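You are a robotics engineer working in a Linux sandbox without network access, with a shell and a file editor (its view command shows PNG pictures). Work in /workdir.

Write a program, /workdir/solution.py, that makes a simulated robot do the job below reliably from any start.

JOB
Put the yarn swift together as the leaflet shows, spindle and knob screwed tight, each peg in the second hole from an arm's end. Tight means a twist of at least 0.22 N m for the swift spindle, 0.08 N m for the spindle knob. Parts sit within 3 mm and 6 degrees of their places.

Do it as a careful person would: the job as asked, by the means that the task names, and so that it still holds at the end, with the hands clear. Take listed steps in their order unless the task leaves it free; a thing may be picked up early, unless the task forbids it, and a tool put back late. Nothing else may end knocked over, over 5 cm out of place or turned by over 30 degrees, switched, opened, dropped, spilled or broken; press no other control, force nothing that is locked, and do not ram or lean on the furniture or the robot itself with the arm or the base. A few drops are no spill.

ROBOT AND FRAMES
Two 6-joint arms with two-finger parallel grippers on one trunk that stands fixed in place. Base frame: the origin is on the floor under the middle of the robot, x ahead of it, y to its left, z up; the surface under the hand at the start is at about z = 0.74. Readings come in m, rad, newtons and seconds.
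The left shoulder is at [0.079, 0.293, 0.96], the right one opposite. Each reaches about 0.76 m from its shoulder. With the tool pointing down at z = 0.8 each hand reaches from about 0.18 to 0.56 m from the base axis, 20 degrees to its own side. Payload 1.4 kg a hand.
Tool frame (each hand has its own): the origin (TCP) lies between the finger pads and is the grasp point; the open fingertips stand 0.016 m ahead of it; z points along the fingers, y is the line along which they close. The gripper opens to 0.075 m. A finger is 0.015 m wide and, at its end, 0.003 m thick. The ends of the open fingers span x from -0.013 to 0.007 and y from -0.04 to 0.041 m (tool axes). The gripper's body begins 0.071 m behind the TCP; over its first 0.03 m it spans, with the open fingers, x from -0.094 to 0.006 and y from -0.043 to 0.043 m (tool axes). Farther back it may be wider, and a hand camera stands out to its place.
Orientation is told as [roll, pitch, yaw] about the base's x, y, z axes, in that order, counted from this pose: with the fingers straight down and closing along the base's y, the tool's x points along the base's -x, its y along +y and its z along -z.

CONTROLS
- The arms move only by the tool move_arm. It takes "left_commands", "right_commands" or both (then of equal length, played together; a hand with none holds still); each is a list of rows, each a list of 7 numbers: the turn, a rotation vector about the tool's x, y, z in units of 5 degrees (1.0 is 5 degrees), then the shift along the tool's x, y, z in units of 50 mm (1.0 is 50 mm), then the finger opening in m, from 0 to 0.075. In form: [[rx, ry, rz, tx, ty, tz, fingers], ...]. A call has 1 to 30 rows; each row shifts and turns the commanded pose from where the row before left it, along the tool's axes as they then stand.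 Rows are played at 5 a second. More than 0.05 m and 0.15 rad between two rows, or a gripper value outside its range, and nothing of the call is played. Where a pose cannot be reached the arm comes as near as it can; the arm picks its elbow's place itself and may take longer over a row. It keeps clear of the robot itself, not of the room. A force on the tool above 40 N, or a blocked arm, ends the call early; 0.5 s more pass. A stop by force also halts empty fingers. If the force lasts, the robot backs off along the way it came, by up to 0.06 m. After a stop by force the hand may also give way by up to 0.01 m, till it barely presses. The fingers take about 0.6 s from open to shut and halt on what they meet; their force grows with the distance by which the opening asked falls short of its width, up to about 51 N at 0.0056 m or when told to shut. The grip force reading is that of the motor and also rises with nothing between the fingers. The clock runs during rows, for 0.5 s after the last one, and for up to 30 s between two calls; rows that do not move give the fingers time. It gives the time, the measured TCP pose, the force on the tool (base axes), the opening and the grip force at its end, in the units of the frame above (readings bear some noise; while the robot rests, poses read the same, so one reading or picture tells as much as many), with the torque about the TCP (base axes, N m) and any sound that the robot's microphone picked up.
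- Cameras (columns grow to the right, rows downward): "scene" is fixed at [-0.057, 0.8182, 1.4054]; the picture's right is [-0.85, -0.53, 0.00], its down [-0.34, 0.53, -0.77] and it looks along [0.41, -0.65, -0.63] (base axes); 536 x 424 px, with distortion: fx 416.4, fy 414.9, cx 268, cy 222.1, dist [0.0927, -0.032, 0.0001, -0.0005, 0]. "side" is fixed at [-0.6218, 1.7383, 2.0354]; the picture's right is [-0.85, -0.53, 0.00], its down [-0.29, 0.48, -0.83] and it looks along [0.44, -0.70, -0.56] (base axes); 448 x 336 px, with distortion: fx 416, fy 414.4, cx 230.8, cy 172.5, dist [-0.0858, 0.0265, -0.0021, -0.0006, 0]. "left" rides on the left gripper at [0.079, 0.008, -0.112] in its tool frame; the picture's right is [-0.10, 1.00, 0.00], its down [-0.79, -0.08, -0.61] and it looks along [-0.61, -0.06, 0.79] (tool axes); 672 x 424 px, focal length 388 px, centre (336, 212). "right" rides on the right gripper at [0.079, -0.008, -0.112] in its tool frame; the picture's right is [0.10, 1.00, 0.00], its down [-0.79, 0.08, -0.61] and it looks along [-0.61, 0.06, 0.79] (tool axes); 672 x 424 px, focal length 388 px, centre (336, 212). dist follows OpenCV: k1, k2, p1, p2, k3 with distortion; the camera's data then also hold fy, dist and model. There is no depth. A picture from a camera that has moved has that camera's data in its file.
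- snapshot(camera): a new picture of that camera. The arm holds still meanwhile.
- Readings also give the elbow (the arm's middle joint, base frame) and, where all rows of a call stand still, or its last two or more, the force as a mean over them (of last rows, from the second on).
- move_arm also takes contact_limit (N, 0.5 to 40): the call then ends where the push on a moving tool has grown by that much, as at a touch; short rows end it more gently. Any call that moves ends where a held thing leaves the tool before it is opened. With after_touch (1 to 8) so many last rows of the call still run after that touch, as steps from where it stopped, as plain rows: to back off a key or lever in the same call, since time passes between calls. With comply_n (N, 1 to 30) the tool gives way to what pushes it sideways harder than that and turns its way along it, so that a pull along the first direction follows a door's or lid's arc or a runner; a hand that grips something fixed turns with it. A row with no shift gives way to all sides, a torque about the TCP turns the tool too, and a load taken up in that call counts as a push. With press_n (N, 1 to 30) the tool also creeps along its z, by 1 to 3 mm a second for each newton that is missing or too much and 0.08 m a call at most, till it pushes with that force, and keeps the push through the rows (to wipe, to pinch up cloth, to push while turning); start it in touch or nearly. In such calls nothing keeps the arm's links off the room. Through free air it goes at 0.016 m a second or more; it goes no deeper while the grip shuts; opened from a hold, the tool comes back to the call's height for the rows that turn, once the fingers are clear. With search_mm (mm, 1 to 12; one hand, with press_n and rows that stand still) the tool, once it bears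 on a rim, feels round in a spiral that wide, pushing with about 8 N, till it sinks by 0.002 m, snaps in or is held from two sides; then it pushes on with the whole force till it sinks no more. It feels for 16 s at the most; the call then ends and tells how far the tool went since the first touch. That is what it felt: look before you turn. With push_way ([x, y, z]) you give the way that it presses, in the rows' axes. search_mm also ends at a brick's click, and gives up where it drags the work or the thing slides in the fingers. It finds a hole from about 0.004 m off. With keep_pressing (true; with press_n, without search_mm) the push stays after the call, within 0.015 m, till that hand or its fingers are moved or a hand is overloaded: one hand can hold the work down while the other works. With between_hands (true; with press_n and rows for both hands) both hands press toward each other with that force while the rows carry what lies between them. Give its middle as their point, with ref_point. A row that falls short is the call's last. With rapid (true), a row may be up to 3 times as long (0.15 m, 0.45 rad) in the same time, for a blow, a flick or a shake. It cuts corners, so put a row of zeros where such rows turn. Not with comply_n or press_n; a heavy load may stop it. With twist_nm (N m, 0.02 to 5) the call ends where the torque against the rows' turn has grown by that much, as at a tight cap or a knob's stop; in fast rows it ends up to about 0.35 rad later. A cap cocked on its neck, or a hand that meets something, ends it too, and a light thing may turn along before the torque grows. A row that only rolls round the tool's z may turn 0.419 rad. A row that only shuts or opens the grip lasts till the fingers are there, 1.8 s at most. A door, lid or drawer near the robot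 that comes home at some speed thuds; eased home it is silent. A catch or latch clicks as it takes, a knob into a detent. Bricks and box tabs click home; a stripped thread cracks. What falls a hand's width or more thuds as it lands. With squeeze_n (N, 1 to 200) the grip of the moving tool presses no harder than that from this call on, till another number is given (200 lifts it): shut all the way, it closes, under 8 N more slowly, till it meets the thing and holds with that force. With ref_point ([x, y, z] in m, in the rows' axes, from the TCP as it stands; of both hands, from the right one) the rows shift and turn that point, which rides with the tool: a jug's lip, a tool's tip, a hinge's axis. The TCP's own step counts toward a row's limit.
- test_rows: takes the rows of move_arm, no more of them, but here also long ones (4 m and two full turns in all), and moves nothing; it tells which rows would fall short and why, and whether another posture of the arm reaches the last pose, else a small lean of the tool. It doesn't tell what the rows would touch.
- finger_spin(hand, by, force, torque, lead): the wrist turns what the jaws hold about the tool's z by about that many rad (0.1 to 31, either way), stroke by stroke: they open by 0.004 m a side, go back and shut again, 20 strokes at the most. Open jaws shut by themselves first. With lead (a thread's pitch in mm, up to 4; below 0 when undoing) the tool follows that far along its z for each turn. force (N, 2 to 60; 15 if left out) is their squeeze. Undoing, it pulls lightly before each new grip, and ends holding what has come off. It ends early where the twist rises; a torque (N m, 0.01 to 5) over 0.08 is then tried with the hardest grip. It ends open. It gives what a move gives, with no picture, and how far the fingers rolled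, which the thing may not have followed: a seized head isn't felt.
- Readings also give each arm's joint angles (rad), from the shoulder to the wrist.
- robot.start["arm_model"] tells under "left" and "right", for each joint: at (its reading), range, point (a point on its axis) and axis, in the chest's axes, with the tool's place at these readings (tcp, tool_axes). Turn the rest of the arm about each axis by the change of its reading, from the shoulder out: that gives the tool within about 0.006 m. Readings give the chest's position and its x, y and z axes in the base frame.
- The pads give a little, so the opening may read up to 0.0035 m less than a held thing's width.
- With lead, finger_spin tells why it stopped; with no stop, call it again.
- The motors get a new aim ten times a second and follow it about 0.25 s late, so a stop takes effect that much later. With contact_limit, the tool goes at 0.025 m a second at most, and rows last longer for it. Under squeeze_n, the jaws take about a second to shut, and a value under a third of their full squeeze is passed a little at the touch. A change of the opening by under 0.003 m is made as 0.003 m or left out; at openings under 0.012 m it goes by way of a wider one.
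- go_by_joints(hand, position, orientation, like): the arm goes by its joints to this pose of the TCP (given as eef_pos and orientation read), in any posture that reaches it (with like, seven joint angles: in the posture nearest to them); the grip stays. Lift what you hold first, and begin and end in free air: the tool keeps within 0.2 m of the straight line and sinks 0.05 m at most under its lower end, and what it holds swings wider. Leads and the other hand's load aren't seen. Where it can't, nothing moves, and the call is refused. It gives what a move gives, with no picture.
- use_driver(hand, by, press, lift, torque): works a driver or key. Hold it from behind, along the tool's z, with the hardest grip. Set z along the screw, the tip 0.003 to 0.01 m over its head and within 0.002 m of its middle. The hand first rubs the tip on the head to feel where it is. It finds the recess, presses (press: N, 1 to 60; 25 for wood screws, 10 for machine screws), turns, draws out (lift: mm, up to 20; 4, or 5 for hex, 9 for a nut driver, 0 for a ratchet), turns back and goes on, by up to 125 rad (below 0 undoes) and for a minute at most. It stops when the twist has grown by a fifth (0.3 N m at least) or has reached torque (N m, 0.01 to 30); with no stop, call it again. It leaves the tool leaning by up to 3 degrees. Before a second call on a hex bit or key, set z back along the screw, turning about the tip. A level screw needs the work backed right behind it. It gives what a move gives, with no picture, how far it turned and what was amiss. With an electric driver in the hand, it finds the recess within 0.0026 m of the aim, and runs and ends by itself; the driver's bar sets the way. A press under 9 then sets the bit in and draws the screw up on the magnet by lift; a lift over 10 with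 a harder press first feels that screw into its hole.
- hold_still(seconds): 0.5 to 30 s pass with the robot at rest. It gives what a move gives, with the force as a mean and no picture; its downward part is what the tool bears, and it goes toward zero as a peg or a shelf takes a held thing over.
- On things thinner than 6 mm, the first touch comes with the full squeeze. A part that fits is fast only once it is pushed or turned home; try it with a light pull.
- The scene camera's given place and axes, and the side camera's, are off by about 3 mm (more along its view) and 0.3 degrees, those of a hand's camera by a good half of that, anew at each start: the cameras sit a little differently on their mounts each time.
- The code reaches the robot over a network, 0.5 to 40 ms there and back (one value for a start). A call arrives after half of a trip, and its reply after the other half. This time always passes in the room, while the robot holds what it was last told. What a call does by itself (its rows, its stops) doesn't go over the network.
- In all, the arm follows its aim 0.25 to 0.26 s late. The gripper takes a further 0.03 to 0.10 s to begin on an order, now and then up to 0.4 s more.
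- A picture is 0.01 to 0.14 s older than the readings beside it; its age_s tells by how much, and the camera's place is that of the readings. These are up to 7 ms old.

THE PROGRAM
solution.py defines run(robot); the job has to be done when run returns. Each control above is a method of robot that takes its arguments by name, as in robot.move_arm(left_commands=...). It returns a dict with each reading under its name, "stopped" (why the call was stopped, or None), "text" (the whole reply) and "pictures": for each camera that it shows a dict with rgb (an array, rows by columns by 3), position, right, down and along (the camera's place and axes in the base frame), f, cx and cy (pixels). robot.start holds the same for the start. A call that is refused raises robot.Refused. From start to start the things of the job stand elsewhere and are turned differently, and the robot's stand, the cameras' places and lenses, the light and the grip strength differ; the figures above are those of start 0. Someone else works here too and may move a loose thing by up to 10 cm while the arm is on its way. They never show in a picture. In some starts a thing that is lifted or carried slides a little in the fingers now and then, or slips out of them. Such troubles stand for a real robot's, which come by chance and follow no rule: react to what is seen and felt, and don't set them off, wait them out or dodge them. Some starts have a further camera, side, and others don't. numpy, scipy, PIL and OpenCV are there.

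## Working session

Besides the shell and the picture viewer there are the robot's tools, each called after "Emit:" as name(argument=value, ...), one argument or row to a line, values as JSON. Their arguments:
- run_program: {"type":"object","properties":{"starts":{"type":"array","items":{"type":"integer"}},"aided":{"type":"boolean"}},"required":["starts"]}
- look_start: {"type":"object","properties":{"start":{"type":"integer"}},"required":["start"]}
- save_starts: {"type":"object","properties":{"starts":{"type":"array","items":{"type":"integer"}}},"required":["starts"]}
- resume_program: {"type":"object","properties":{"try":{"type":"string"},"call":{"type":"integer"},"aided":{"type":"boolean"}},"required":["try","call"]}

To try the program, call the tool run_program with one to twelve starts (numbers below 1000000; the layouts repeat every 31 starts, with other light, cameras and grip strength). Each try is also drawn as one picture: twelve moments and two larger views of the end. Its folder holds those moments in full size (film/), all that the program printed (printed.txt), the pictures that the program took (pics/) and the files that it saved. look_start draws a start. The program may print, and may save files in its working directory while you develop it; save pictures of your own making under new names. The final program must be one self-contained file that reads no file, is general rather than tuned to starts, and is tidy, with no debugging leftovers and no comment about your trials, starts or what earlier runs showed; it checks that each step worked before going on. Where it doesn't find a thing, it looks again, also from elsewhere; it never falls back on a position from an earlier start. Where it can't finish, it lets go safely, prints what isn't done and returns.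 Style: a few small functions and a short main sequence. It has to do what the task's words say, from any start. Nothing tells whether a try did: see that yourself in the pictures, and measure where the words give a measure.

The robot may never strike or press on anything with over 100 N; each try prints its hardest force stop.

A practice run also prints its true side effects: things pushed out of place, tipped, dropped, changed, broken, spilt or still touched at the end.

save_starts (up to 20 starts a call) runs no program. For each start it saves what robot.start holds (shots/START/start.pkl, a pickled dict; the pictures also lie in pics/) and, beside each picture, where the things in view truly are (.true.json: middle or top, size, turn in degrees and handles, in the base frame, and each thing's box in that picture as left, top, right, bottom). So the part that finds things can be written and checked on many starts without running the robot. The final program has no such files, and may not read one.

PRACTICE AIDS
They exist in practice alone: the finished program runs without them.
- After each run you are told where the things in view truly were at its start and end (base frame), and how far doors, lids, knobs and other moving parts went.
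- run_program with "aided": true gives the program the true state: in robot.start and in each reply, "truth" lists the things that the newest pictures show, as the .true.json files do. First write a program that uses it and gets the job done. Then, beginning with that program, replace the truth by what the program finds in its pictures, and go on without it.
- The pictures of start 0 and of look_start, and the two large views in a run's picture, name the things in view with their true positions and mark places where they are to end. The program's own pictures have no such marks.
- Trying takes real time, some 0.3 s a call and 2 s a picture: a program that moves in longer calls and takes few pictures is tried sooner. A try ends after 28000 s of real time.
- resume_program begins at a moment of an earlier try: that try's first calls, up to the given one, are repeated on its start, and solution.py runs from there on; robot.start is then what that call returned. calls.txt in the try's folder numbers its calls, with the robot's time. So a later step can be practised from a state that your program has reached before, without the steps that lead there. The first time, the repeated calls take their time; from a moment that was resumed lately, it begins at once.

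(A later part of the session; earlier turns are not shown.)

```bash
cd /workdir; cat src/j_fit.py
```

```text
# ---------------------------------------------------------------- fitting parts

class Joint(NamedTuple):
    """Where a part goes on its base."""
    base: Thing
    seat: np.ndarray
    entry: float  # how far above its seat the part begins to engage
    mouth: float = 0.0  # where on the part's axis that happens
    male: bool = False
    rest: float = 0.0  # how far above its seat it stays until it is screwed down


def height(thing, joint):
    return (inv(joint.base.T @ joint.seat) @ thing.T)[2, 3]


def sits(thing, joint):
    x, y, z = (inv(joint.seat) @ thing.local)[:3, 3]
    return thing.carrier is joint.base and np.hypot(x, y) < 0.01 and z < joint.rest + (0.006 if thing.name == "peg" else 0.003)


class Fit:
    """The held part over its seat. Places are in mm from where it begins to engage, leans in degrees, pushes in N."""

    def __init__(self, bench, hand, joint):
        self.bench, self.hand, self.thing, self.joint = bench, hand, hand.held, joint
        goal = best_variant(bench, hand, raised(joint.base.T @ joint.seat, joint.rest), joint.entry + 0.02)
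        self.seat = inv(joint.base.T) @ raised(goal, -joint.rest)
        tool = goal @ inv(self.thing.local)
        ahead = unit(np.cross(tool[:3, 1], Z))
        ahead *= -1 if is_bar(self.thing) and ahead @ (tool - goal)[:3, 3] < -0.01 else 1
        self.axes = np.column_stack([ahead, np.cross(Z, ahead), Z])
        self.pitch, self.level, self.tip = np.arctan2(-tool[2, 0], -tool[2, 2]), None, None
        P('>> fit', self.thing.name, hand.name, round(self.pitch, 2), hand.joints(tool).round(2))  #D

    def part(self, place, lean=(0, 0), yaw=0):
        T = moved(self.joint.base.T @ self.seat, self.axes @ place / 1000 + Z * self.joint.entry)
        return moved(T, turn=self.axes @ np.radians([-lean[1], lean[0], yaw]), about=apply(T, Z * self.joint.mouth))

    def tool(self, *where):
        return self.part(*where) @ inv(self.thing.local)

    @property
    def place(self):
        mouth = Z * self.joint.mouth
        return (apply(self.thing.T, mouth) - apply(self.part((0, 0, 0)), mouth)) @ self.axes * 1000

    def play(self, *steps):
        """Each step is a place, then a lean, a push and a yaw if there are any."""
        def command(place, lean=(0, 0), push=(0, 0, 0), yaw=0):
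            mouth = apply(self.part(place), Z * self.joint.mouth)
            return self.hand.pushing(self.tool(place, lean, yaw), self.axes @ push, mouth)
        self.hand.play([command(*step) for step in steps])

    @property
    def sunk(self):
        """How far the part is above the level at which it was felt to rest, by the arm's readings alone; else as it is seen."""
        if self.level is None:
            return self.place[2]
        now, then = (apply(self.hand.arm.true(read), self.tip)[2] for read in (self.hand.arm.read, self.level))
        return (now - then) * 1000

    def look(self, shaken=0.0):
        """Look again, as the base may have moved. The arms tip when a peg presses on them."""
        self.bench.shake(self.joint.base, shaken)
        if self.thing.name == "peg":
            self.bench.belief.loosen(self.joint.base, ROCK * shaken)
        if must_see(self.bench, self.hand, self.joint.base).get(self.thing) is False and self.place[2] > 3:
            pivots = [moved(self.thing.local, turn=Y * turn, about=0.005 * Z) for turn in np.linspace(-0.45, 0.45, 19)]
            self.bench.regain(self.hand, pivots, 70)

    def hover(self, aside=0):
        """Bring the part over its place, first to one side if it would hide that."""
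        travel(self.bench, self.hand, self.tool((0, -aside, 16)))
        self.look(1)
        self.hand.trim()
        self.hand.go(self.tool((0, 0, 12)), self.tool((0, 0, 7)))
        self.look()
        self.hand.trim()

    def back_off(self, *where):
        self.hand.go(raised(self.hand.T, 0.01 - self.place[2] / 1000), self.tool(*where), stride=0.012)

    def peck(self, u, v, gain, depths=(-2, -1)):
        """Lift the part clear and set it down lightly. It comes down the same way each time, so its error can be learnt."""
        hand, yaw = self.hand, 3 * is_bar(self.thing)
        self.play(*[[(u, v, h), (0, 0), (0, 0, 0), yaw * max(h - 6, 0) / 10] for h in (16, 16, 10, 6, 3, 0, *depths[:-1])],
                  [(u, v, depths[-1]), (0, 0), (0, 0, -2)])
        error = gap(hand.T, self.tool((u, v, self.place[2])))
        P('>> peck', self.thing.name, np.round([u, v], 1), self.place.round(1), np.degrees(error[3:] @ self.axes).round(1))  #D
        hand.lag = np.clip(hand.lag + gain * error * [1, 1, 0, 0.5, 0.5, 1], -MOST_LAG, MOST_LAG)

    def rests(self):
        """Take in that the part rests on its base's face. This corrects its range, which the camera judges poorly."""
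        thing, belief, error = self.thing, self.bench.belief, self.place[2] / 1000
        sight = unit(thing.local[:3, 3] - self.hand.camera.local[:3, 3])
        belief.loosen(thing, [np.r_[sight * min(abs(error), 0.006), 0, 0, 0]])
        belief.observe(thing, self.joint.base, raised(thing.T, -error), np.diag([0, 0, 0.0003 ** -2, 0, 0, 0]))

    def feel(self):
        """Touch down beside the hole, to find the level of its mouth."""
        for _ in range(4):
            self.peck(0, 6, 0.8)
            self.look(1)
            error = self.place[2]
            P('>> feel', self.place.round(1))  #D
            self.level, self.tip = self.hand.arm.read, apply(self.thing.local, Z * self.joint.mouth)
            self.bench.shake(self.joint.base, abs(error) / 4)
            self.rests()
            if error > -2.5:
                return
        raise Trouble(f"the {self.thing.name} finds nothing to rest on")

    def push_home(self):
        """Press the part down in growing steps, rocking it, and stirring it where it sticks. True if it is well in."""
        depth, stuck = (self.joint.rest - self.joint.entry) * 1000, False
        for step in (4, 8, 16, 16, 16, 16, 16):
            (u, v, top), sunk = self.place, self.sunk
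            end = max(top - step, depth)
            stir = [[(u, v, top), (0, 0), (-3 * np.cos(a), 3 * np.sin(a), -1.5)] for a in np.arange(9) * np.pi / 4]
            press = [[(u, v, h), (np.cos(2 * k), np.sin(2 * k)), (0, 0, -0.7)]
                     for k, h in enumerate(np.linspace(top, end, int(abs(top - end) / 4) + 2))]
            self.play(*[[(u, v, top + 2)], *stir] * int(stuck), *press, [(u, v, end), (0, 0), (0, 0, -3)], [(u, v, end)])
            self.look(1)
            P('>> home', self.place.round(1), round(depth, 1), round(self.sunk, 1))  #D
            stuck = self.sunk > sunk - 1.2
            if norm(self.place[:2]) > 6 or stuck and self.sunk > -2.5:
                return False
            if max(self.place[2], self.sunk) < min(depth + 3, depth / 2):
                return True
        return max(self.place[2], self.sunk) < -7 and self.thing.name != "upper arm"


class Chances:
    """Where the hole may be, about the place where it is seen, after the tries so far."""

    def __init__(self, fit):
        self.spots = np.dstack(np.meshgrid(*[np.arange(-24, 25) / 4] * 2, indexing="ij"))
        offsets = (self.spots - [GRIPS[fit.thing.name].aim, 0]) / [1.7 + 3 * max(fit.pitch, 0) * (fit.thing.name != "peg"), 1.3]
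        self.chance = (1 + (offsets ** 2).sum(2)) ** -3

    def best(self):
        return self.spots[np.unravel_index(cv2.GaussianBlur(self.chance, (0, 0), 3).argmax(), self.chance.shape)]

    def missed(self, place):
        self.chance *= 1 - 0.8 * np.exp(-((self.spots - place[:2]) ** 2).sum(2) ** 2)


def cross_lap(bench, hand, joint):
    """Lay the held foot into the other's notch: tilted, so that first one pair of walls and then the other find each other.

    While it slides to the second wall its raised edge has to be just clear of the lower foot; the tries differ in that height.
    """
    fit = Fit(bench, hand, joint)
    travel(bench, hand, fit.tool((4, -26, 17), (7, 0)))
    for attempt, h in enumerate((-10, -8.5, -11.5, -7.5)):
        fit.look(2 * (attempt > 0))
        if off_site(bench, 0.03):
            break
        hand.trim()
        hand.go(fit.tool((4, -12, 8), (7, 0)))
        fit.look()
        hand.trim()
        fit.play([(4, -12, 3), (7, 0)], [(4, -12, -2.5), (7, 0)], [(2, -12, -2.5), (7, 0)],
                 [(0, -12, -2.5), (7, 0), (-1, 0, 0)], [(0, -12, -5), (4, 3), (-1, 0, -0.5)],
                 [(0, -12, -8), (1, 6), (-1, 0, -1)], [(0, -11, h), (0, 10), (-0.5, 0, -1)], [(0, -10, h), (0, 11)])
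        P('>> lap1', h, fit.place.round(1))  #D
        if fit.place[2] < -2.5:
            h += (h - fit.place[2]) / 2
            fit.play([(0, -5, h), (0, 11), (0, 0.7, 0)], [(0, 0, h), (0, 10), (0, 1.4, 0)], [(0, 1, h), (0, 8), (0, 2, 0)],
                     [(0, 2, h), (0, 6), (0, 2, 0)], [(0, 2.5, h - 2), (0, 5), (0, 2, -0.5)],
                     [(0, 3, -15), (0, 4), (0, 2, -1.5)], [(0, 3, -19), (0, 1), (0, 1.5, -3)],
                     [(0, 3, -21), (0, 0), (0, 0, -4)])
            bench.shake(joint.base, 6)
            if fit.place[2] < -14:
                bench.belief.pin(fit.thing, joint.base, fit.seat, [0.0007, 0.0007, 1, 1, 1, 0.01])
                fit.play([(0, 0, -21), (1, 1), (0, 0, -7)], [(0, 0, -21), (-1, -1), (0, 0, -7)], [(0, 0, -21), (0, 0), (0, 0, -1)])
            bench.look(hand)
            P('>> lap2', fit.place.round(1))  #D
            if height(fit.thing, joint) < 0.003:
                return
        fit.back_off((4, -26, 17), (7, 0))
    raise Trouble("the feet do not go into each other")


def plug(bench, hand, joint):
    """Put the held part's tenon into its hole, or its hole on the pin. Each try goes where the hole is then likeliest to be."""
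    fit = Fit(bench, hand, joint)
    chances = Chances(fit)
    for _ in range(4):
        fit.hover(aside=25 * (not joint.male))
        fit.feel()
        for _ in range(10):
            fit.peck(*chances.best(), 0.5)
            fit.look(0.5)
            P('>>   then', fit.place.round(1), round(fit.sunk, 1))  #D
            if abs(fit.sunk) < 0.5:
                fit.rests()
            chances.missed(fit.place)
            if min(fit.sunk, fit.place[2] + 1.8) < -0.5 and norm(fit.place[:2]) < 4.5 and fit.push_home():
                return
        fit.back_off((0, 0, 16))
    empty(bench, hand)
    raise Trouble(f"the {fit.thing.name} does not go in")


def stick_in(bench, hand, joint):
    """Put the held peg into its hole. After a miss the arms swing back level and may have spun, so they are looked at anew."""
    fit = Fit(bench, hand, joint)
    chances, arms = Chances(fit), [bench.parts["lower arm"], bench.parts["upper arm"]]
    fit.hover()
    untouched = [arm.local for arm in arms]
    for _ in range(14):
        fit.peck(*chances.best(), 0.6, depths=(-3, -6, -8))
        fit.look(2)
        P('>>   then', fit.place.round(1))  #D
        if fit.place[2] < -1.5 and norm(fit.place[:2]) < 4.5 and fit.push_home():
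            return
        if fit.place[2] > -4:
            fit.rests()
        chances.missed(fit.place)
        hand.go(raised(hand.T, 0.024))
        for arm, local in zip(arms, untouched):
            arm.local = moved(local, turn=Z * gap(local, arm.local)[5])
        fit.look(1)
        P('>>   top', fit.place.round(1))  #D
    raise Trouble("the peg does not go in")


# ---------------------------------------------------------------- screwing

LEAD = 0.00125 / (2 * np.pi)


class Screwing:
    """A hand that turns a part clockwise on its thread. Angles count from where a stroke begins."""

    def __init__(self, bench, hand, thing, joint, hold):
        self.bench, self.hand, self.thing, self.joint, self.width = bench, hand, thing, joint, GRIPS[thing.name].width
        runs = clockwise_runs(cost(hand, variants(thing, thing.T) @ hold, obstacles(bench, thing), self.width + 0.016))
        self.start, self.span = TURNS[runs.argmax()], TURNS[max(runs.max() - 1, 0)]
        self.hold = pose(R=rot(Z * self.start)) @ hold

    @property
    def angle(self):
        return wrap(heading((self.thing.T @ self.hold)[:3, 1]) - heading(self.hand.T[:3, 1]) - 2) + 2

    def path(self, end, press):
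        poses = [self.thing.T @ pose(R=rot(-Z * angle)) @ self.hold
                 for angle in np.linspace(self.angle, end, int(abs(end - self.angle) / 0.39) + 2)]
        return [self.hand.pushing(T, -Z * press, self.thing.p) for T in poses]

    def turn(self, end, press):
        """Turn on to that angle while pressing down. Gives the twist that is left at the end."""
        hand, thing, start = self.hand, self.thing, self.angle
        hand.lag = np.zeros(6)
        hand.play(self.path(end, press)[not hand.grip:], grip=0.0 if hand.grip else None, rapid=True)
        if abs(hand.opening - self.width) > 0.004:
            raise Trouble(f"the fingers have lost the {thing.name}")
        thing.local = raised(thing.local, -np.clip(LEAD * (self.angle - start), 0, max(height(thing, self.joint), 0)))
        return hand.reply[hand.name + "_ft_torque"][2]

    def release(self):
        self.hand.play(self.path(self.angle + 0.02, 0)[1:])
        self.bench.belief.loosen(self.thing.chain[-1], SLIDE * [1, 1, 1, 1, 1, 3])
        self.bench.belief.loosen(self.thing, [0.0001, 0.0001, 0.0002, 0.002, 0.002, 0])

    def back(self):
        """Let go, turn back to where the strokes begin, and look."""
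        self.release()
        self.hand.play(self.path(0, 0)[1:], grip=self.width + 0.014, rapid=True)
        must_see(self.bench, self.hand, self.thing)
        NOTE(self.bench, 'turned', self.thing, self.joint.base.T @ self.joint.seat)  #D

    def tighten(self, torque):
        """Long strokes bring the part near its seat. Then it is felt for; pressing keeps the feet from turning along.

        Late in a stroke the fingers may bind, so the twist counts only soon after a fresh grip.
        """
        resisted, aim, tight = 0, self.angle, False
        for _ in range(200):
            if tight or aim + (0.04 if resisted else 0.14) > self.span + 0.02:
                self.back()
                resisted, aim = min(resisted, 3), 0
            free_turn = (height(self.thing, self.joint) - 0.0013) / LEAD
            aim += 0.04 if resisted else np.clip(free_turn, 0.14, max(self.span - aim, 0.14))
            twist = self.turn(aim, min(4 + 4 * resisted, 14) if self.joint.male else 3)
            P('>> twist', round(aim, 2), round(self.angle, 2), twist, '%.1f' % (height(self.thing, self.joint) * 1000), self.hand.force, self.hand.arm.read[2, 3])  #D
            tight = resisted and twist > torque * (1 if resisted < 8 else 0.75)
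            if tight and aim < 0.6:
                return
            resisted = resisted + 1 if twist > 0.12 else max(min(resisted, 3) - 1, 0)
        raise Trouble(f"the {self.thing.name} does not get tight")


def screw(bench, thing, joint, torque):
    """Screw a part that sits on its thread till it resists with that torque."""
    locate(bench, thing)
    ways = [Way(0, pitch, 0, GRIPS[thing.name].width) for pitch in (0, 0.15)]
    options = [(Screwing(bench, hand, thing, joint, inv(thing.T) @ grasp(thing, way)), way)
               for way in ways for hand in bench.hands]
    screwing, way = max(options, key=lambda option: option[0].span - option[1].pitch)
    hand = screwing.hand
    P('>> screw', hand.name, way.pitch, screwing.span)  #D
    reach_for(bench, hand, thing, way._replace(yaw=screwing.start))
    screwing.tighten(torque)
    screwing.release()
    hand.fingers(way.opening)
    withdraw(bench, hand)
    NOTE(bench, 'tight', thing, joint.base.T @ joint.seat)  #D
    if abs(height(thing, joint)) > 0.003:
        raise Trouble(f"the {thing.name} is tight, but not on its seat")
    bench.belief.put(thing, joint.seat, RATTLE * [1, 1, 1, 1, 1, 0], joint.base)


def seat(bench, hand, joint):
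    """The held part is on its base: it rides on that from now on."""
    thing, hand.held = hand.held, None
    local, above = inv(joint.base.T) @ thing.T, max(height(thing, joint) - joint.rest, 0)
    T = min(variants(thing, joint.seat), key=lambda T: norm(gap(T, local)[3:])) if is_bar(thing) else joint.seat
    spins = thing.name == "lower arm"
    spread = [0.0003, 0.0003, 0.0015 + above / 2, 0.01, 0.01, 0.03 if spins else 0.005 * is_bar(thing)]
    bench.belief.put(thing, moved(T, Z * (joint.rest + above / 3), Z * gap(T, local)[5] * spins), spread, joint.base)


def mount(bench, thing, joint, fit=plug):
    """Fetch a part, fit it, and see that it sits."""
    locate(bench, joint.base)
    if thing.name != "upper foot":
        bench.site = bench.parts["lower foot"].T
    elif off_site(bench, 0.03):
        lay_foot(bench)
    hand = fetch(bench, thing, joint.base.T @ raised(joint.seat, joint.rest), joint.entry + 0.02)
    fit(bench, hand, joint)
    seat(bench, hand, joint)
    if thing.name == "knob":
        screwing = Screwing(bench, hand, thing, joint, inv(thing.T) @ hand.T)
        screwing.turn(screwing.span, 3)
        screwing.release()
    hand.fingers(hand.opening + 0.014)
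    bench.shake(joint.base, 2)
    if not withdraw(bench, hand).get(thing) or not sits(thing, joint):
        verify(bench, thing)
    NOTE(bench, 'left', thing, joint.base.T @ joint.seat)  #D
    if not sits(thing, joint):
        raise Trouble(f"the {thing.name} does not sit as it should")


# ---------------------------------------------------------------- the arms and their pegs

def turn_arms(bench, angle, within):
    """Swing the mounted arms round by that angle, guiding one of them between the half-open fingers."""
    lower, spindle = bench.parts["lower arm"], bench.parts["spindle"]
    goal = heading(lower.local[:3, 0]) + angle
    for _ in range(5):
        angle = wrap(goal - heading(lower.local[:3, 0]))
        if abs(angle) < within:
            return
        turns = np.linspace(0, angle, int(abs(angle) / 0.1) + 2)
        riders = [thing for thing in bench.things if lower in thing.chain]
        fixed, best = obstacles(bench, *riders), (-np.inf,)
        for arm in filter(is_bar, riders):
            for value, hand, way in pickups([hand for hand in bench.hands if not hand.held], arm, obstacles(bench, arm)):
                if abs(way.offset) > 0.06 and not way.lean:
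                    poses = np.array([moved(grasp(arm, way), turn=Z * turn, about=spindle.p) for turn in turns])
                    count = np.argmin(np.r_[cost(hand, poses, fixed, way.opening) < 3, False])
                    best = max(best, (12 * count / len(turns) - value, count, arm, hand, way), key=lambda option: option[0])
        if np.isinf(best[0]) or best[1] < 2:
            break
        _, count, arm, hand, way = best
        P('>> turn', round(angle, 2), round(turns[count - 1], 2), arm.name, hand.name, np.round(way, 2))  #D
        reach_for(bench, hand, arm, way)
        hand.fingers(way.width + 0.003)
        start, local = grasp(arm, way), lower.local
        arc = [moved(start, turn=Z * turn, about=spindle.p) for turn in turns[1:count]]
        hand.go(*arc)
        hand.settle(arc[-1], 0.002)
        lower.local = moved(local, turn=Z * gap(start, hand.T)[5])
        bench.shake(lower, 2)
        hand.fingers(way.opening)
        withdraw(bench, hand)
        NOTE(bench, 'turned', lower, bench.parts['upper foot'].T)  #D
    for hand in bench.hands:
        empty(bench, hand)
    raise Trouble("the arms can't be turned")


def free_holes(bench, holes):
    """The holes that have no peg yet. A peg that was lost and is found standing in one of them counts."""
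    for thing in [bench.parts["lower arm"], *bench.pegs]:
        locate(bench, thing)
    for peg, hole in itertools.product(bench.pegs, holes):
        if peg.carrier is None and not lies(peg) and norm(peg.p - (hole.base.T @ hole.seat)[:3, 3]) < 0.012:
            bench.belief.put(peg, hole.seat, 4 * RATTLE, hole.base)
    return [hole for hole in holes if not any(sits(peg, hole) for peg in bench.pegs)]


def set_peg(bench, holes, number):
    """Put the next peg in. If the free holes are hard to reach, first turn the arms."""
    lower, free = bench.parts["lower arm"], free_holes(bench, holes)
    if len(holes) - len(free) >= number:
        return
    pegs = [hand.held for hand in bench.hands if hand.held]
    pegs = pegs or [peg for peg in bench.pegs if not any(sits(peg, hole) for hole in holes)]
    plans, local = [], lower.local
    options = {peg: pickups(bench.hands, peg, obstacles(bench, peg)) for peg in pegs}
    for angle, extra in ((0, 0), (np.pi, 2.5), (np.pi / 2, 3.5), (-np.pi / 2, 3.5), (0.8, 4), (-0.8, 4)):
        lower.local = moved(local, turn=Z * angle)
        for peg in pegs if not plans or min(plans)[0] > extra + 2 else ():
            relief = obstacles(bench, peg)
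            for hole in free:
                if peg.carrier in bench.hands:
                    total = delivery(peg.carrier, peg, inv(peg.local), hole.base.T @ hole.seat, 0.03, relief).min()
                else:
                    total = plan_move(options[peg], peg, hole.base.T @ hole.seat, 0.03, relief)[0]
                plans.append((min(total, 99) + extra, len(plans), angle, peg, hole))
    lower.local = local
    _, _, angle, peg, hole = min(plans)
    P('>> peg', round(min(plans)[0], 1), angle)  #D
    turn_arms(bench, angle, 0.12)
    mount(bench, peg, hole, stick_in)


def square_up(bench, holes):
    """Look at the whole swift, and bring the arms over the feet as the leaflet shows them."""
    lower = bench.parts["lower arm"]
    for _ in range(6):
        seen = look_at(bench, lower.p)
        for peg in bench.pegs:
            if seen.get(peg) is False:
                verify(bench, peg)
        angle = wrap(heading(bench.parts["upper foot"].T[:3, 0]) - heading(lower.T[:3, 0]), np.pi)
        P('>> square', round(angle, 3), {t.name: s for t, s in seen.items()})  #D
        if free_holes(bench, holes):
            set_peg(bench, holes, len(holes))
        elif abs(angle) < 0.07:
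            return
        else:
            turn_arms(bench, angle, 0.05)
    raise Trouble("the arms are not over the feet")
```

```bash
cd /workdir; cat src/h_plan.py; sed -n 1,167p src/b_shapes.py | grep -n -A32 "def gripper"
```

```text
# ---------------------------------------------------------------- room to move, and ways to hold things

CELL, CORNER = 0.002, np.array([-0.1, -0.8])
MARGINS = (-0.004, 0.002, 0.005, 0.01, 0.02)
LAST_RESORT = 20.0
CROWDING = np.array([np.inf, LAST_RESORT, 2.0, 0.6, 0.15, 0.0])
JOINT_MARGINS = np.array([0.1, 0.1, 0.25, 0.06, 0.1, 0.12])


class Relief:
    """The height of the things on the table, cell by cell, grown by each of the margins."""

    def __init__(self, things):
        top = np.zeros((550, 850), np.float32)
        pieces = [apply(thing.T, corners) for thing in things for _, corners in thing.shape.hulls]
        for corners in sorted(pieces, key=lambda corners: corners[:, 2].max()):
            cv2.fillConvexPoly(top, cv2.convexHull(self.cells(corners)[:, ::-1].copy()), corners[:, 2].max())
        discs = [cv2.getStructuringElement(cv2.MORPH_ELLIPSE, (2 * round(max(m, 0) / CELL) + 1,) * 2) for m in MARGINS]
        self.tops = np.dstack([np.maximum(cv2.dilate(top, disc) + m, TABLE - 0.001 + min(m, 0))
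                               for m, disc in zip(MARGINS, discs)])

    @staticmethod
    def cells(points):
        return np.clip(np.round((points[..., :2] - CORNER) / CELL), 0, [549, 849]).astype(np.int32)

    def crowding(self, poses, points):
        """For each pose, the cost of how near these points come to anything."""
        points = spread_out(poses, points)
        cells = self.cells(points)
        return CROWDING[(points[..., 2:] > self.tops[cells[..., 0], cells[..., 1]]).all(1).sum(1)]


STAND_RELIEF = Relief([Thing("stand", STAND)])


def strain(hand, poses):
    """For each pose of the tool, the cost of how near the joints are to their ends."""
    q = hand.joints(poses)
    spare = np.minimum(q - LIMITS[:, 0], LIMITS[:, 1] - q) / JOINT_MARGINS
    least = spare.min(-1)
    return (1.5 / np.maximum(spare, 1) ** 2).sum(-1) + np.where(least > 1, 0, np.where(least > 0.4, LAST_RESORT, np.inf))


def hand_skin(opening):
    return gripper(round(opening * 500) * 2).skin


def cost(hand, poses, relief, opening):
    """For each pose of the tool, how awkward it is; infinite if it is out of reach or in something's way."""
    total = strain(hand, poses)
    reached = np.isfinite(total)
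    total[reached] += relief.crowding(poses[reached], hand_skin(opening))
    return total


class Grip(NamedTuple):
    """How a kind of part is held."""
    width: float
    depth: float  # how far ahead of the TCP the fingers pinch it
    floor: float  # the fingertips stay above this z of the part
    pitch: float  # the lean of the hand that shows its fit best
    steep: float  # beyond this lean the camera shows its fit poorly
    aim: float = 0.0  # mm by which its hole lies farther ahead than the camera makes it seem
    offsets: tuple = (0.0,)  # places along a bar
    necks: tuple = ()  # other places along its axis, with their widths


class Way(NamedTuple):
    """One way to hold a part: the hand faces by the yaw, leans forward by the pitch and sideways by the lean."""
    yaw: float
    pitch: float
    offset: float
    width: float
    lean: float = 0.0

    @property
    def opening(self):
        return self.width + (0.013 if self.lean else 0.02)


FOOT_GRIP = Grip(0.044, 0.004, -0.007, 0.25, 0.7, offsets=(0, 0.037, 0.05, -0.05, 0.075, -0.075))
ARM_GRIP = Grip(0.032, 0.008, -0.005, 0.25, 0.7, 0.8, (0, 0.031, 0.045, -0.045, 0.07, -0.07, 0.1, -0.1))
GRIPS = {"lower foot": FOOT_GRIP, "upper foot": FOOT_GRIP, "lower arm": ARM_GRIP, "upper arm": ARM_GRIP,
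         "spindle": Grip(0.034, 0.003, -0.021, 0.15, 0.35, necks=((-0.012, 0.034), (0.027, 0.008), (-0.039, 0.008))),
         "ring": Grip(0.03, 0.011, -0.0035, 0.15, 0.55, -0.5),
         "knob": Grip(0.03, 0.006, -0.0075, 0.0, 0.7),
         "peg": Grip(0.0156, 0.002, 0.026, 0.3, 0.55, necks=((0.003, 0.012),))}
PITCHES = (-0.3, 0, 0.15, 0.3, 0.45, 0.6, 0.75, 0.9)
TURNS = np.arange(24) * np.pi / 12


def tool_at(yaw, pitch):
    return rot(Z * yaw) @ rot(-Y * pitch) @ DOWN


def ways_to_hold(thing):
    """Every way to hold the thing as it lies or stands."""
    grip, product = GRIPS[thing.name], itertools.product

    def clear(way):
        return not thing.shape.contains(apply(inv(thing.T) @ grasp(thing, way), hand_skin(way.width + 0.006)))

    if is_bar(thing):
        return [Way(*way) for way in product((0, np.pi), PITCHES, grip.offsets, [grip.width], (0, -0.18, 0.18))]
    if lies(thing):
        ways = [Way(yaw, pitch, *neck) for yaw, pitch, neck in product((0, np.pi), np.arange(-0.9, 0.91, 0.1), grip.necks)]
        return [way._replace(lean=lean) for way in filter(clear, ways) for lean in (0, -0.2, 0.2, -0.4, 0.4)]
    ways = [Way(0, pitch, 0, grip.width) for pitch in PITCHES]
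    if thing.name == "peg":
        ways += filter(clear, [Way(0, pitch, *grip.necks[0]) for pitch in PITCHES[-3:]])
    return [way._replace(yaw=yaw) for way in ways for yaw in TURNS]


def grasp(thing, way):
    """The pose of the tool for one of those ways."""
    grip, T, yaw = GRIPS[thing.name], thing.T, way.yaw
    depth = 0.009 if way.width < grip.width else grip.depth
    below = (0.016 - depth) * np.cos(way.pitch) + 0.007 * abs(np.sin(way.pitch))
    below += (0.015 if is_bar(thing) else way.opening / 2) * abs(way.lean)
    yaw += heading(T[:3, 0]) if is_bar(thing) else heading(T[:3, 2]) if lies(thing) else 0
    along = np.cos(yaw) * X + np.sin(yaw) * Y
    if lies(thing) or way.width < grip.width:
        pinch = apply(T, Z * way.offset)
        pinch[2] = max(pinch[2], TABLE + 0.002 + below)
    else:
        pinch = apply(T, Z * (grip.floor + below)) + way.offset * unit(along - T[:3, 2] * (along @ T[:3, 2]))
    R = rot(along * way.lean) @ tool_at(yaw, way.pitch)
    return pose(pinch - R[:, 2] * depth, R)


def before(T):
    """Where the tool waits and looks before a grasp at T."""
    return raised(T @ pose(-0.025 * Z), 0.025)


def variants(thing, T):
    """The poses in which the thing looks the same as at T."""
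    return np.array([T @ pose(R=rot(Z * turn)) for turn in ((0, np.pi) if is_bar(thing) else TURNS)])


def clockwise_runs(costs):
    """For each of the turns, how many that are not ruled out follow each other clockwise from it."""
    return np.array([np.argmin(np.r_[np.roll(costs[::-1] < LAST_RESORT, i + 1), False]) for i in range(len(costs))])


def blindness(thing, hold, camera):
    """The cost of a hold that puts the part's tenon at the picture's rim, or hides it behind the part."""
    seen = inv(hold @ camera.local)
    tip = unit(apply(seen, Z * thing.shape.skin[:, 2].min()))
    return 50 * max(-tip[1] / tip[2] - 0.44, 0) + 25 * max(0.54 - np.arccos(abs(tip @ seen[:3, 2])), 0)


def delivery(hand, thing, hold, goal, rise, relief):
    """For each variant of the goal, the cost of setting the thing there from above. The hold is the tool in its frame."""
    poses = variants(thing, goal) @ hold
    above = poses + rise * np.outer([0, 0, 1, 0], [0, 0, 0, 1])
    pitch, grip = np.arctan2(-poses[:, 2, 0], -poses[:, 2, 2]), GRIPS[thing.name]
    total = strain(hand, above) / 2 + 1.5 * np.abs(pitch - grip.pitch) + 8 * np.abs(poses[:, 2, 1])
    if is_bar(thing) and rise > 0.03:
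        total += 300 * max(abs(hold[0, 3]) - 0.048, 0)
    if goal[2, 3] > TABLE + 0.05 and thing.name == "peg":
        total += blindness(thing, hold, hand.camera)
    if goal[2, 3] > TABLE + 0.02:
        total += 5 * np.maximum(pitch - grip.steep, 0) + 25 * np.maximum(0.85 - hand.joints(poses)[:, 2], 0)
    reached = np.isfinite(total)
    total[reached] += cost(hand, poses[reached], relief, grip.width + 0.012)
    if thing.name == "knob" and goal[2, 3] > TABLE + 0.05:
        total += 0.5 * np.maximum(14 - clockwise_runs(total), 0)
    return total


def dislike(thing, way):
    if is_bar(thing):
        return 15 * abs(way.offset) + (way.offset < 0) + 15 * abs(way.lean)
    return 4 * abs(way.lean) + 2 * (way.width < 0.01)


def pickups(hands, thing, relief):
    """The ways in which the hands can get hold of the thing: cost, hand and way."""
    found = []
    for opening, group in itertools.groupby(sorted(ways_to_hold(thing), key=lambda way: way.opening), lambda way: way.opening):
        ways = list(group)
        poses = np.array([grasp(thing, way) for way in ways])
        waits = np.array([before(T) for T in poses])
        for hand in hands:
            total = cost(hand, poses, relief, opening) + cost(hand, waits, relief, opening) / 3
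            total += [dislike(thing, way) for way in ways]
            total += 0.15 * np.abs(hand.joints(waits) - hand.joints(hand.T)).max(1)
            for T in hand.mishaps:
                total += 3 * (np.linalg.norm((poses - T)[:, :3] * [1, 1, 1, 25], axis=(1, 2)) < 0.7)
            found += [(value, hand, way) for value, way in zip(total, ways) if np.isfinite(value)]
    return sorted(found, key=lambda option: option[0])


def overhang(thing):
    """The shift that draws the thing out from under the robot's stand."""
    points = apply(thing.T, thing.shape.skin)
    return X * np.max(0.18 - points[np.abs(points[:, 1]) < 0.44, 0], initial=0)


def near_stand(hand, T, opening):
    """The robot keeps its hands off its stand by their readings, wherever they truly are."""
    return 0 if T[0, 3] > 0.36 else 10 * min(STAND_RELIEF.crowding(hand.reading(T)[None], hand_skin(opening))[0], 1)


def plan_move(options, thing, goal, rise, relief):
    """Of these pickups, the cheapest one that also takes the thing to the goal: cost, hand and way."""
    best, known = (np.inf, None, None), {}
    if relief.crowding(moved(thing.T, 0.04 * Z + overhang(thing))[None], thing.shape.skin) >= LAST_RESORT:
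        return best
    for value, hand, way in options:
        if value >= best[0]:
            break
        key = (hand, way[1:4]) if not is_bar(thing) and not lies(thing) else (hand, way[:4])
        if key not in known:
            known[key] = delivery(hand, thing, inv(thing.T) @ grasp(thing, way._replace(lean=0)), goal, rise, relief).min()
        if value + known[key] < best[0]:
            total = value + known[key] + near_stand(hand, grasp(thing, way), way.opening)
            best = min(best, (total, hand, way), key=lambda plan: plan[0])
    return best


def within_reach(hand, read):
    """This reading, drawn towards the arm's base or away from it till the arm can get there."""
    out = unit((read[:3, 3] - shoulder(hand.sign)) * [1, 1, 0])
    for shift in sorted(np.arange(-0.25, 0.1, 0.01), key=abs):
        if slack(inverse(hand.sign, moved(read, out * shift))) > 0.04:
            return moved(read, out * shift)
    return clamped(hand.sign, read, 0.05)


def crossing(hand, tops, bow):
    """Readings that lead from one pose to the other by the joints, which bow out by that much on the way."""
    qa, qb = inverse(hand.sign, np.array(tops))
    shares = np.linspace(0, 1, int(((np.abs(qb - qa) + 1.3 * np.abs(bow)) * [1.2, 1.2, 1, 1, 1, 1]).max() / 0.115) + 2)
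    q = qa + np.outer(shares, qb - qa) + np.outer(np.sin(np.pi * shares), bow)
    return [forward(hand.sign, joints)[0] for joints in q] if slack(q).min() > 0.02 else []


def route(hand, goal, relief):
    """Readings that lead to the goal, or as near as the arm gets: up, across as low as is safe, and down."""
    points = hand.shape.skin
    if hand.held:
        points = np.vstack([points, apply(hand.held.local, hand.held.shape.skin)])
    ends = (hand.arm.read, within_reach(hand, hand.reading(goal)))
    errors = (inv(hand.arm.read) @ hand.T, inv(hand.reading(goal)) @ goal)
    lowest = [apply(T, points)[:, 2].min() for T in (hand.T, goal)]
    best, bows = (np.inf, None), np.outer((0, -0.3, 0.3), (0, 1, -1.2, 0.2, 0, 0))
    for _ in range(12):
        for height, bow in itertools.product((0.765, 0.79, 0.82, 0.85, 0.88, 0.91, 0.94), bows):
            tops = [within_reach(hand, raised(T, max(height - low, 0))) for T, low in zip(ends, lowest)]
            if across := crossing(hand, tops, bow):
                path = line(ends[0], tops[0], 0.03)[:-1] + across + line(tops[1], ends[1], 0.025)
                dense = np.array([between(A, B, k) @ between(*errors, i / len(across))
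                                  for i, (A, B) in enumerate(zip(across, across[1:])) for k in (0.33, 0.67, 1)])
                on_way = np.minimum(*[np.linalg.norm(dense[:, :3, 3] - T[:3, 3], axis=1) for T in (hand.T, goal)]) > 0.03
                crowding = relief.crowding(dense, points)
                if crowding.max() < LAST_RESORT:
                    best = min(best, (8 * (crowding * on_way).max() + 0.05 * len(path), path), key=lambda option: option[0])
        if best[1]:
            return best[1]
        bows = bows * [0, 1, 1, 1, 0, 0] * 0.8 + RANDOM.normal(0, [0.2, 0.1, 0.1, 0.1, 0, 0.6], bows.shape)
    raise Trouble(f"the {hand.name} hand finds no clear way")
141:def gripper(millimetres):
142-    """A hand at this opening, in its tool frame: body, motor, wrist, camera and fingers."""
143-    shape = Shape(0.002).box((-0.099, -0.043, -0.101), (0.008, 0.043, -0.064))
144-    shape.box((-0.08, -0.035, -0.27), (-0.008, 0.035, -0.1)).box((-0.01, -0.015, -0.17), (0.066, 0.015, -0.125))
145-    shape.box((0.064, -0.024, -0.142), (0.107, 0.024, -0.113))
146-    for side in (-1, 1):
147-        for piece in (FINGER, KNUCKLE):
148-            shape.hull((np.array(piece) + Y * millimetres / 2000) * [1, side, 1])
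149-    return shape
150-
151-
152-FINGER_OUTLINE = [  # mm, in the left hand's tool frame, fully open
153-    (8.9, -38.3, 9.0, 8.8, -42.8, -15.2), (9.0, -44.0, -19.0, 8.6, -59.6, -54.9), (8.6, -60.1, -57.4, 8.8, -60.0, -62.4),
154-    (-43.2, -36.3, -44.0, -6.0, -36.0, 9.0), (-2.1, -37.0, 13.6, 4.5, -37.1, 14.0), (7.5, -36.9, 12.0, 7.5, -38.4, 12.3),
155-    (8.7, 43.6, -14.1, 8.8, 39.6, 8.0), (8.7, 57.3, -47.8, 8.9, 44.8, -18.5), (8.9, 59.1, -71.2, 8.7, 59.2, -56.0),
156-    (-8.1, 37.6, 13.7, -39.2, 38.5, -28.8), (1.8, 38.5, 18.3, -4.9, 38.3, 17.5), (7.7, 39.4, 12.0, 7.7, 38.0, 12.2),
157-    (8.5, 25.0, -65.5, 8.8, 7.3, -65.6)]
158-
159-
160-def finger_outline(sign):
161-    """The open fingers as the hand's own camera sees them; the right hand is the left one's mirror image."""
162-    shape, mirror = Shape(radius=1.0), np.array([1, sign, 1])
163-    for a, b in np.reshape(FINGER_OUTLINE, (-1, 2, 3)) / 1000:
164-        sight = unit(np.array([0.079, 0.008, -0.112]) - a)
165-        out = unit(np.cross(b - a, sight))
166-        shape.edge(a * mirror, b * mirror, unit(out + sight) * mirror, unit(out - sight) * mirror, SMOOTH)
167-    return shape
```

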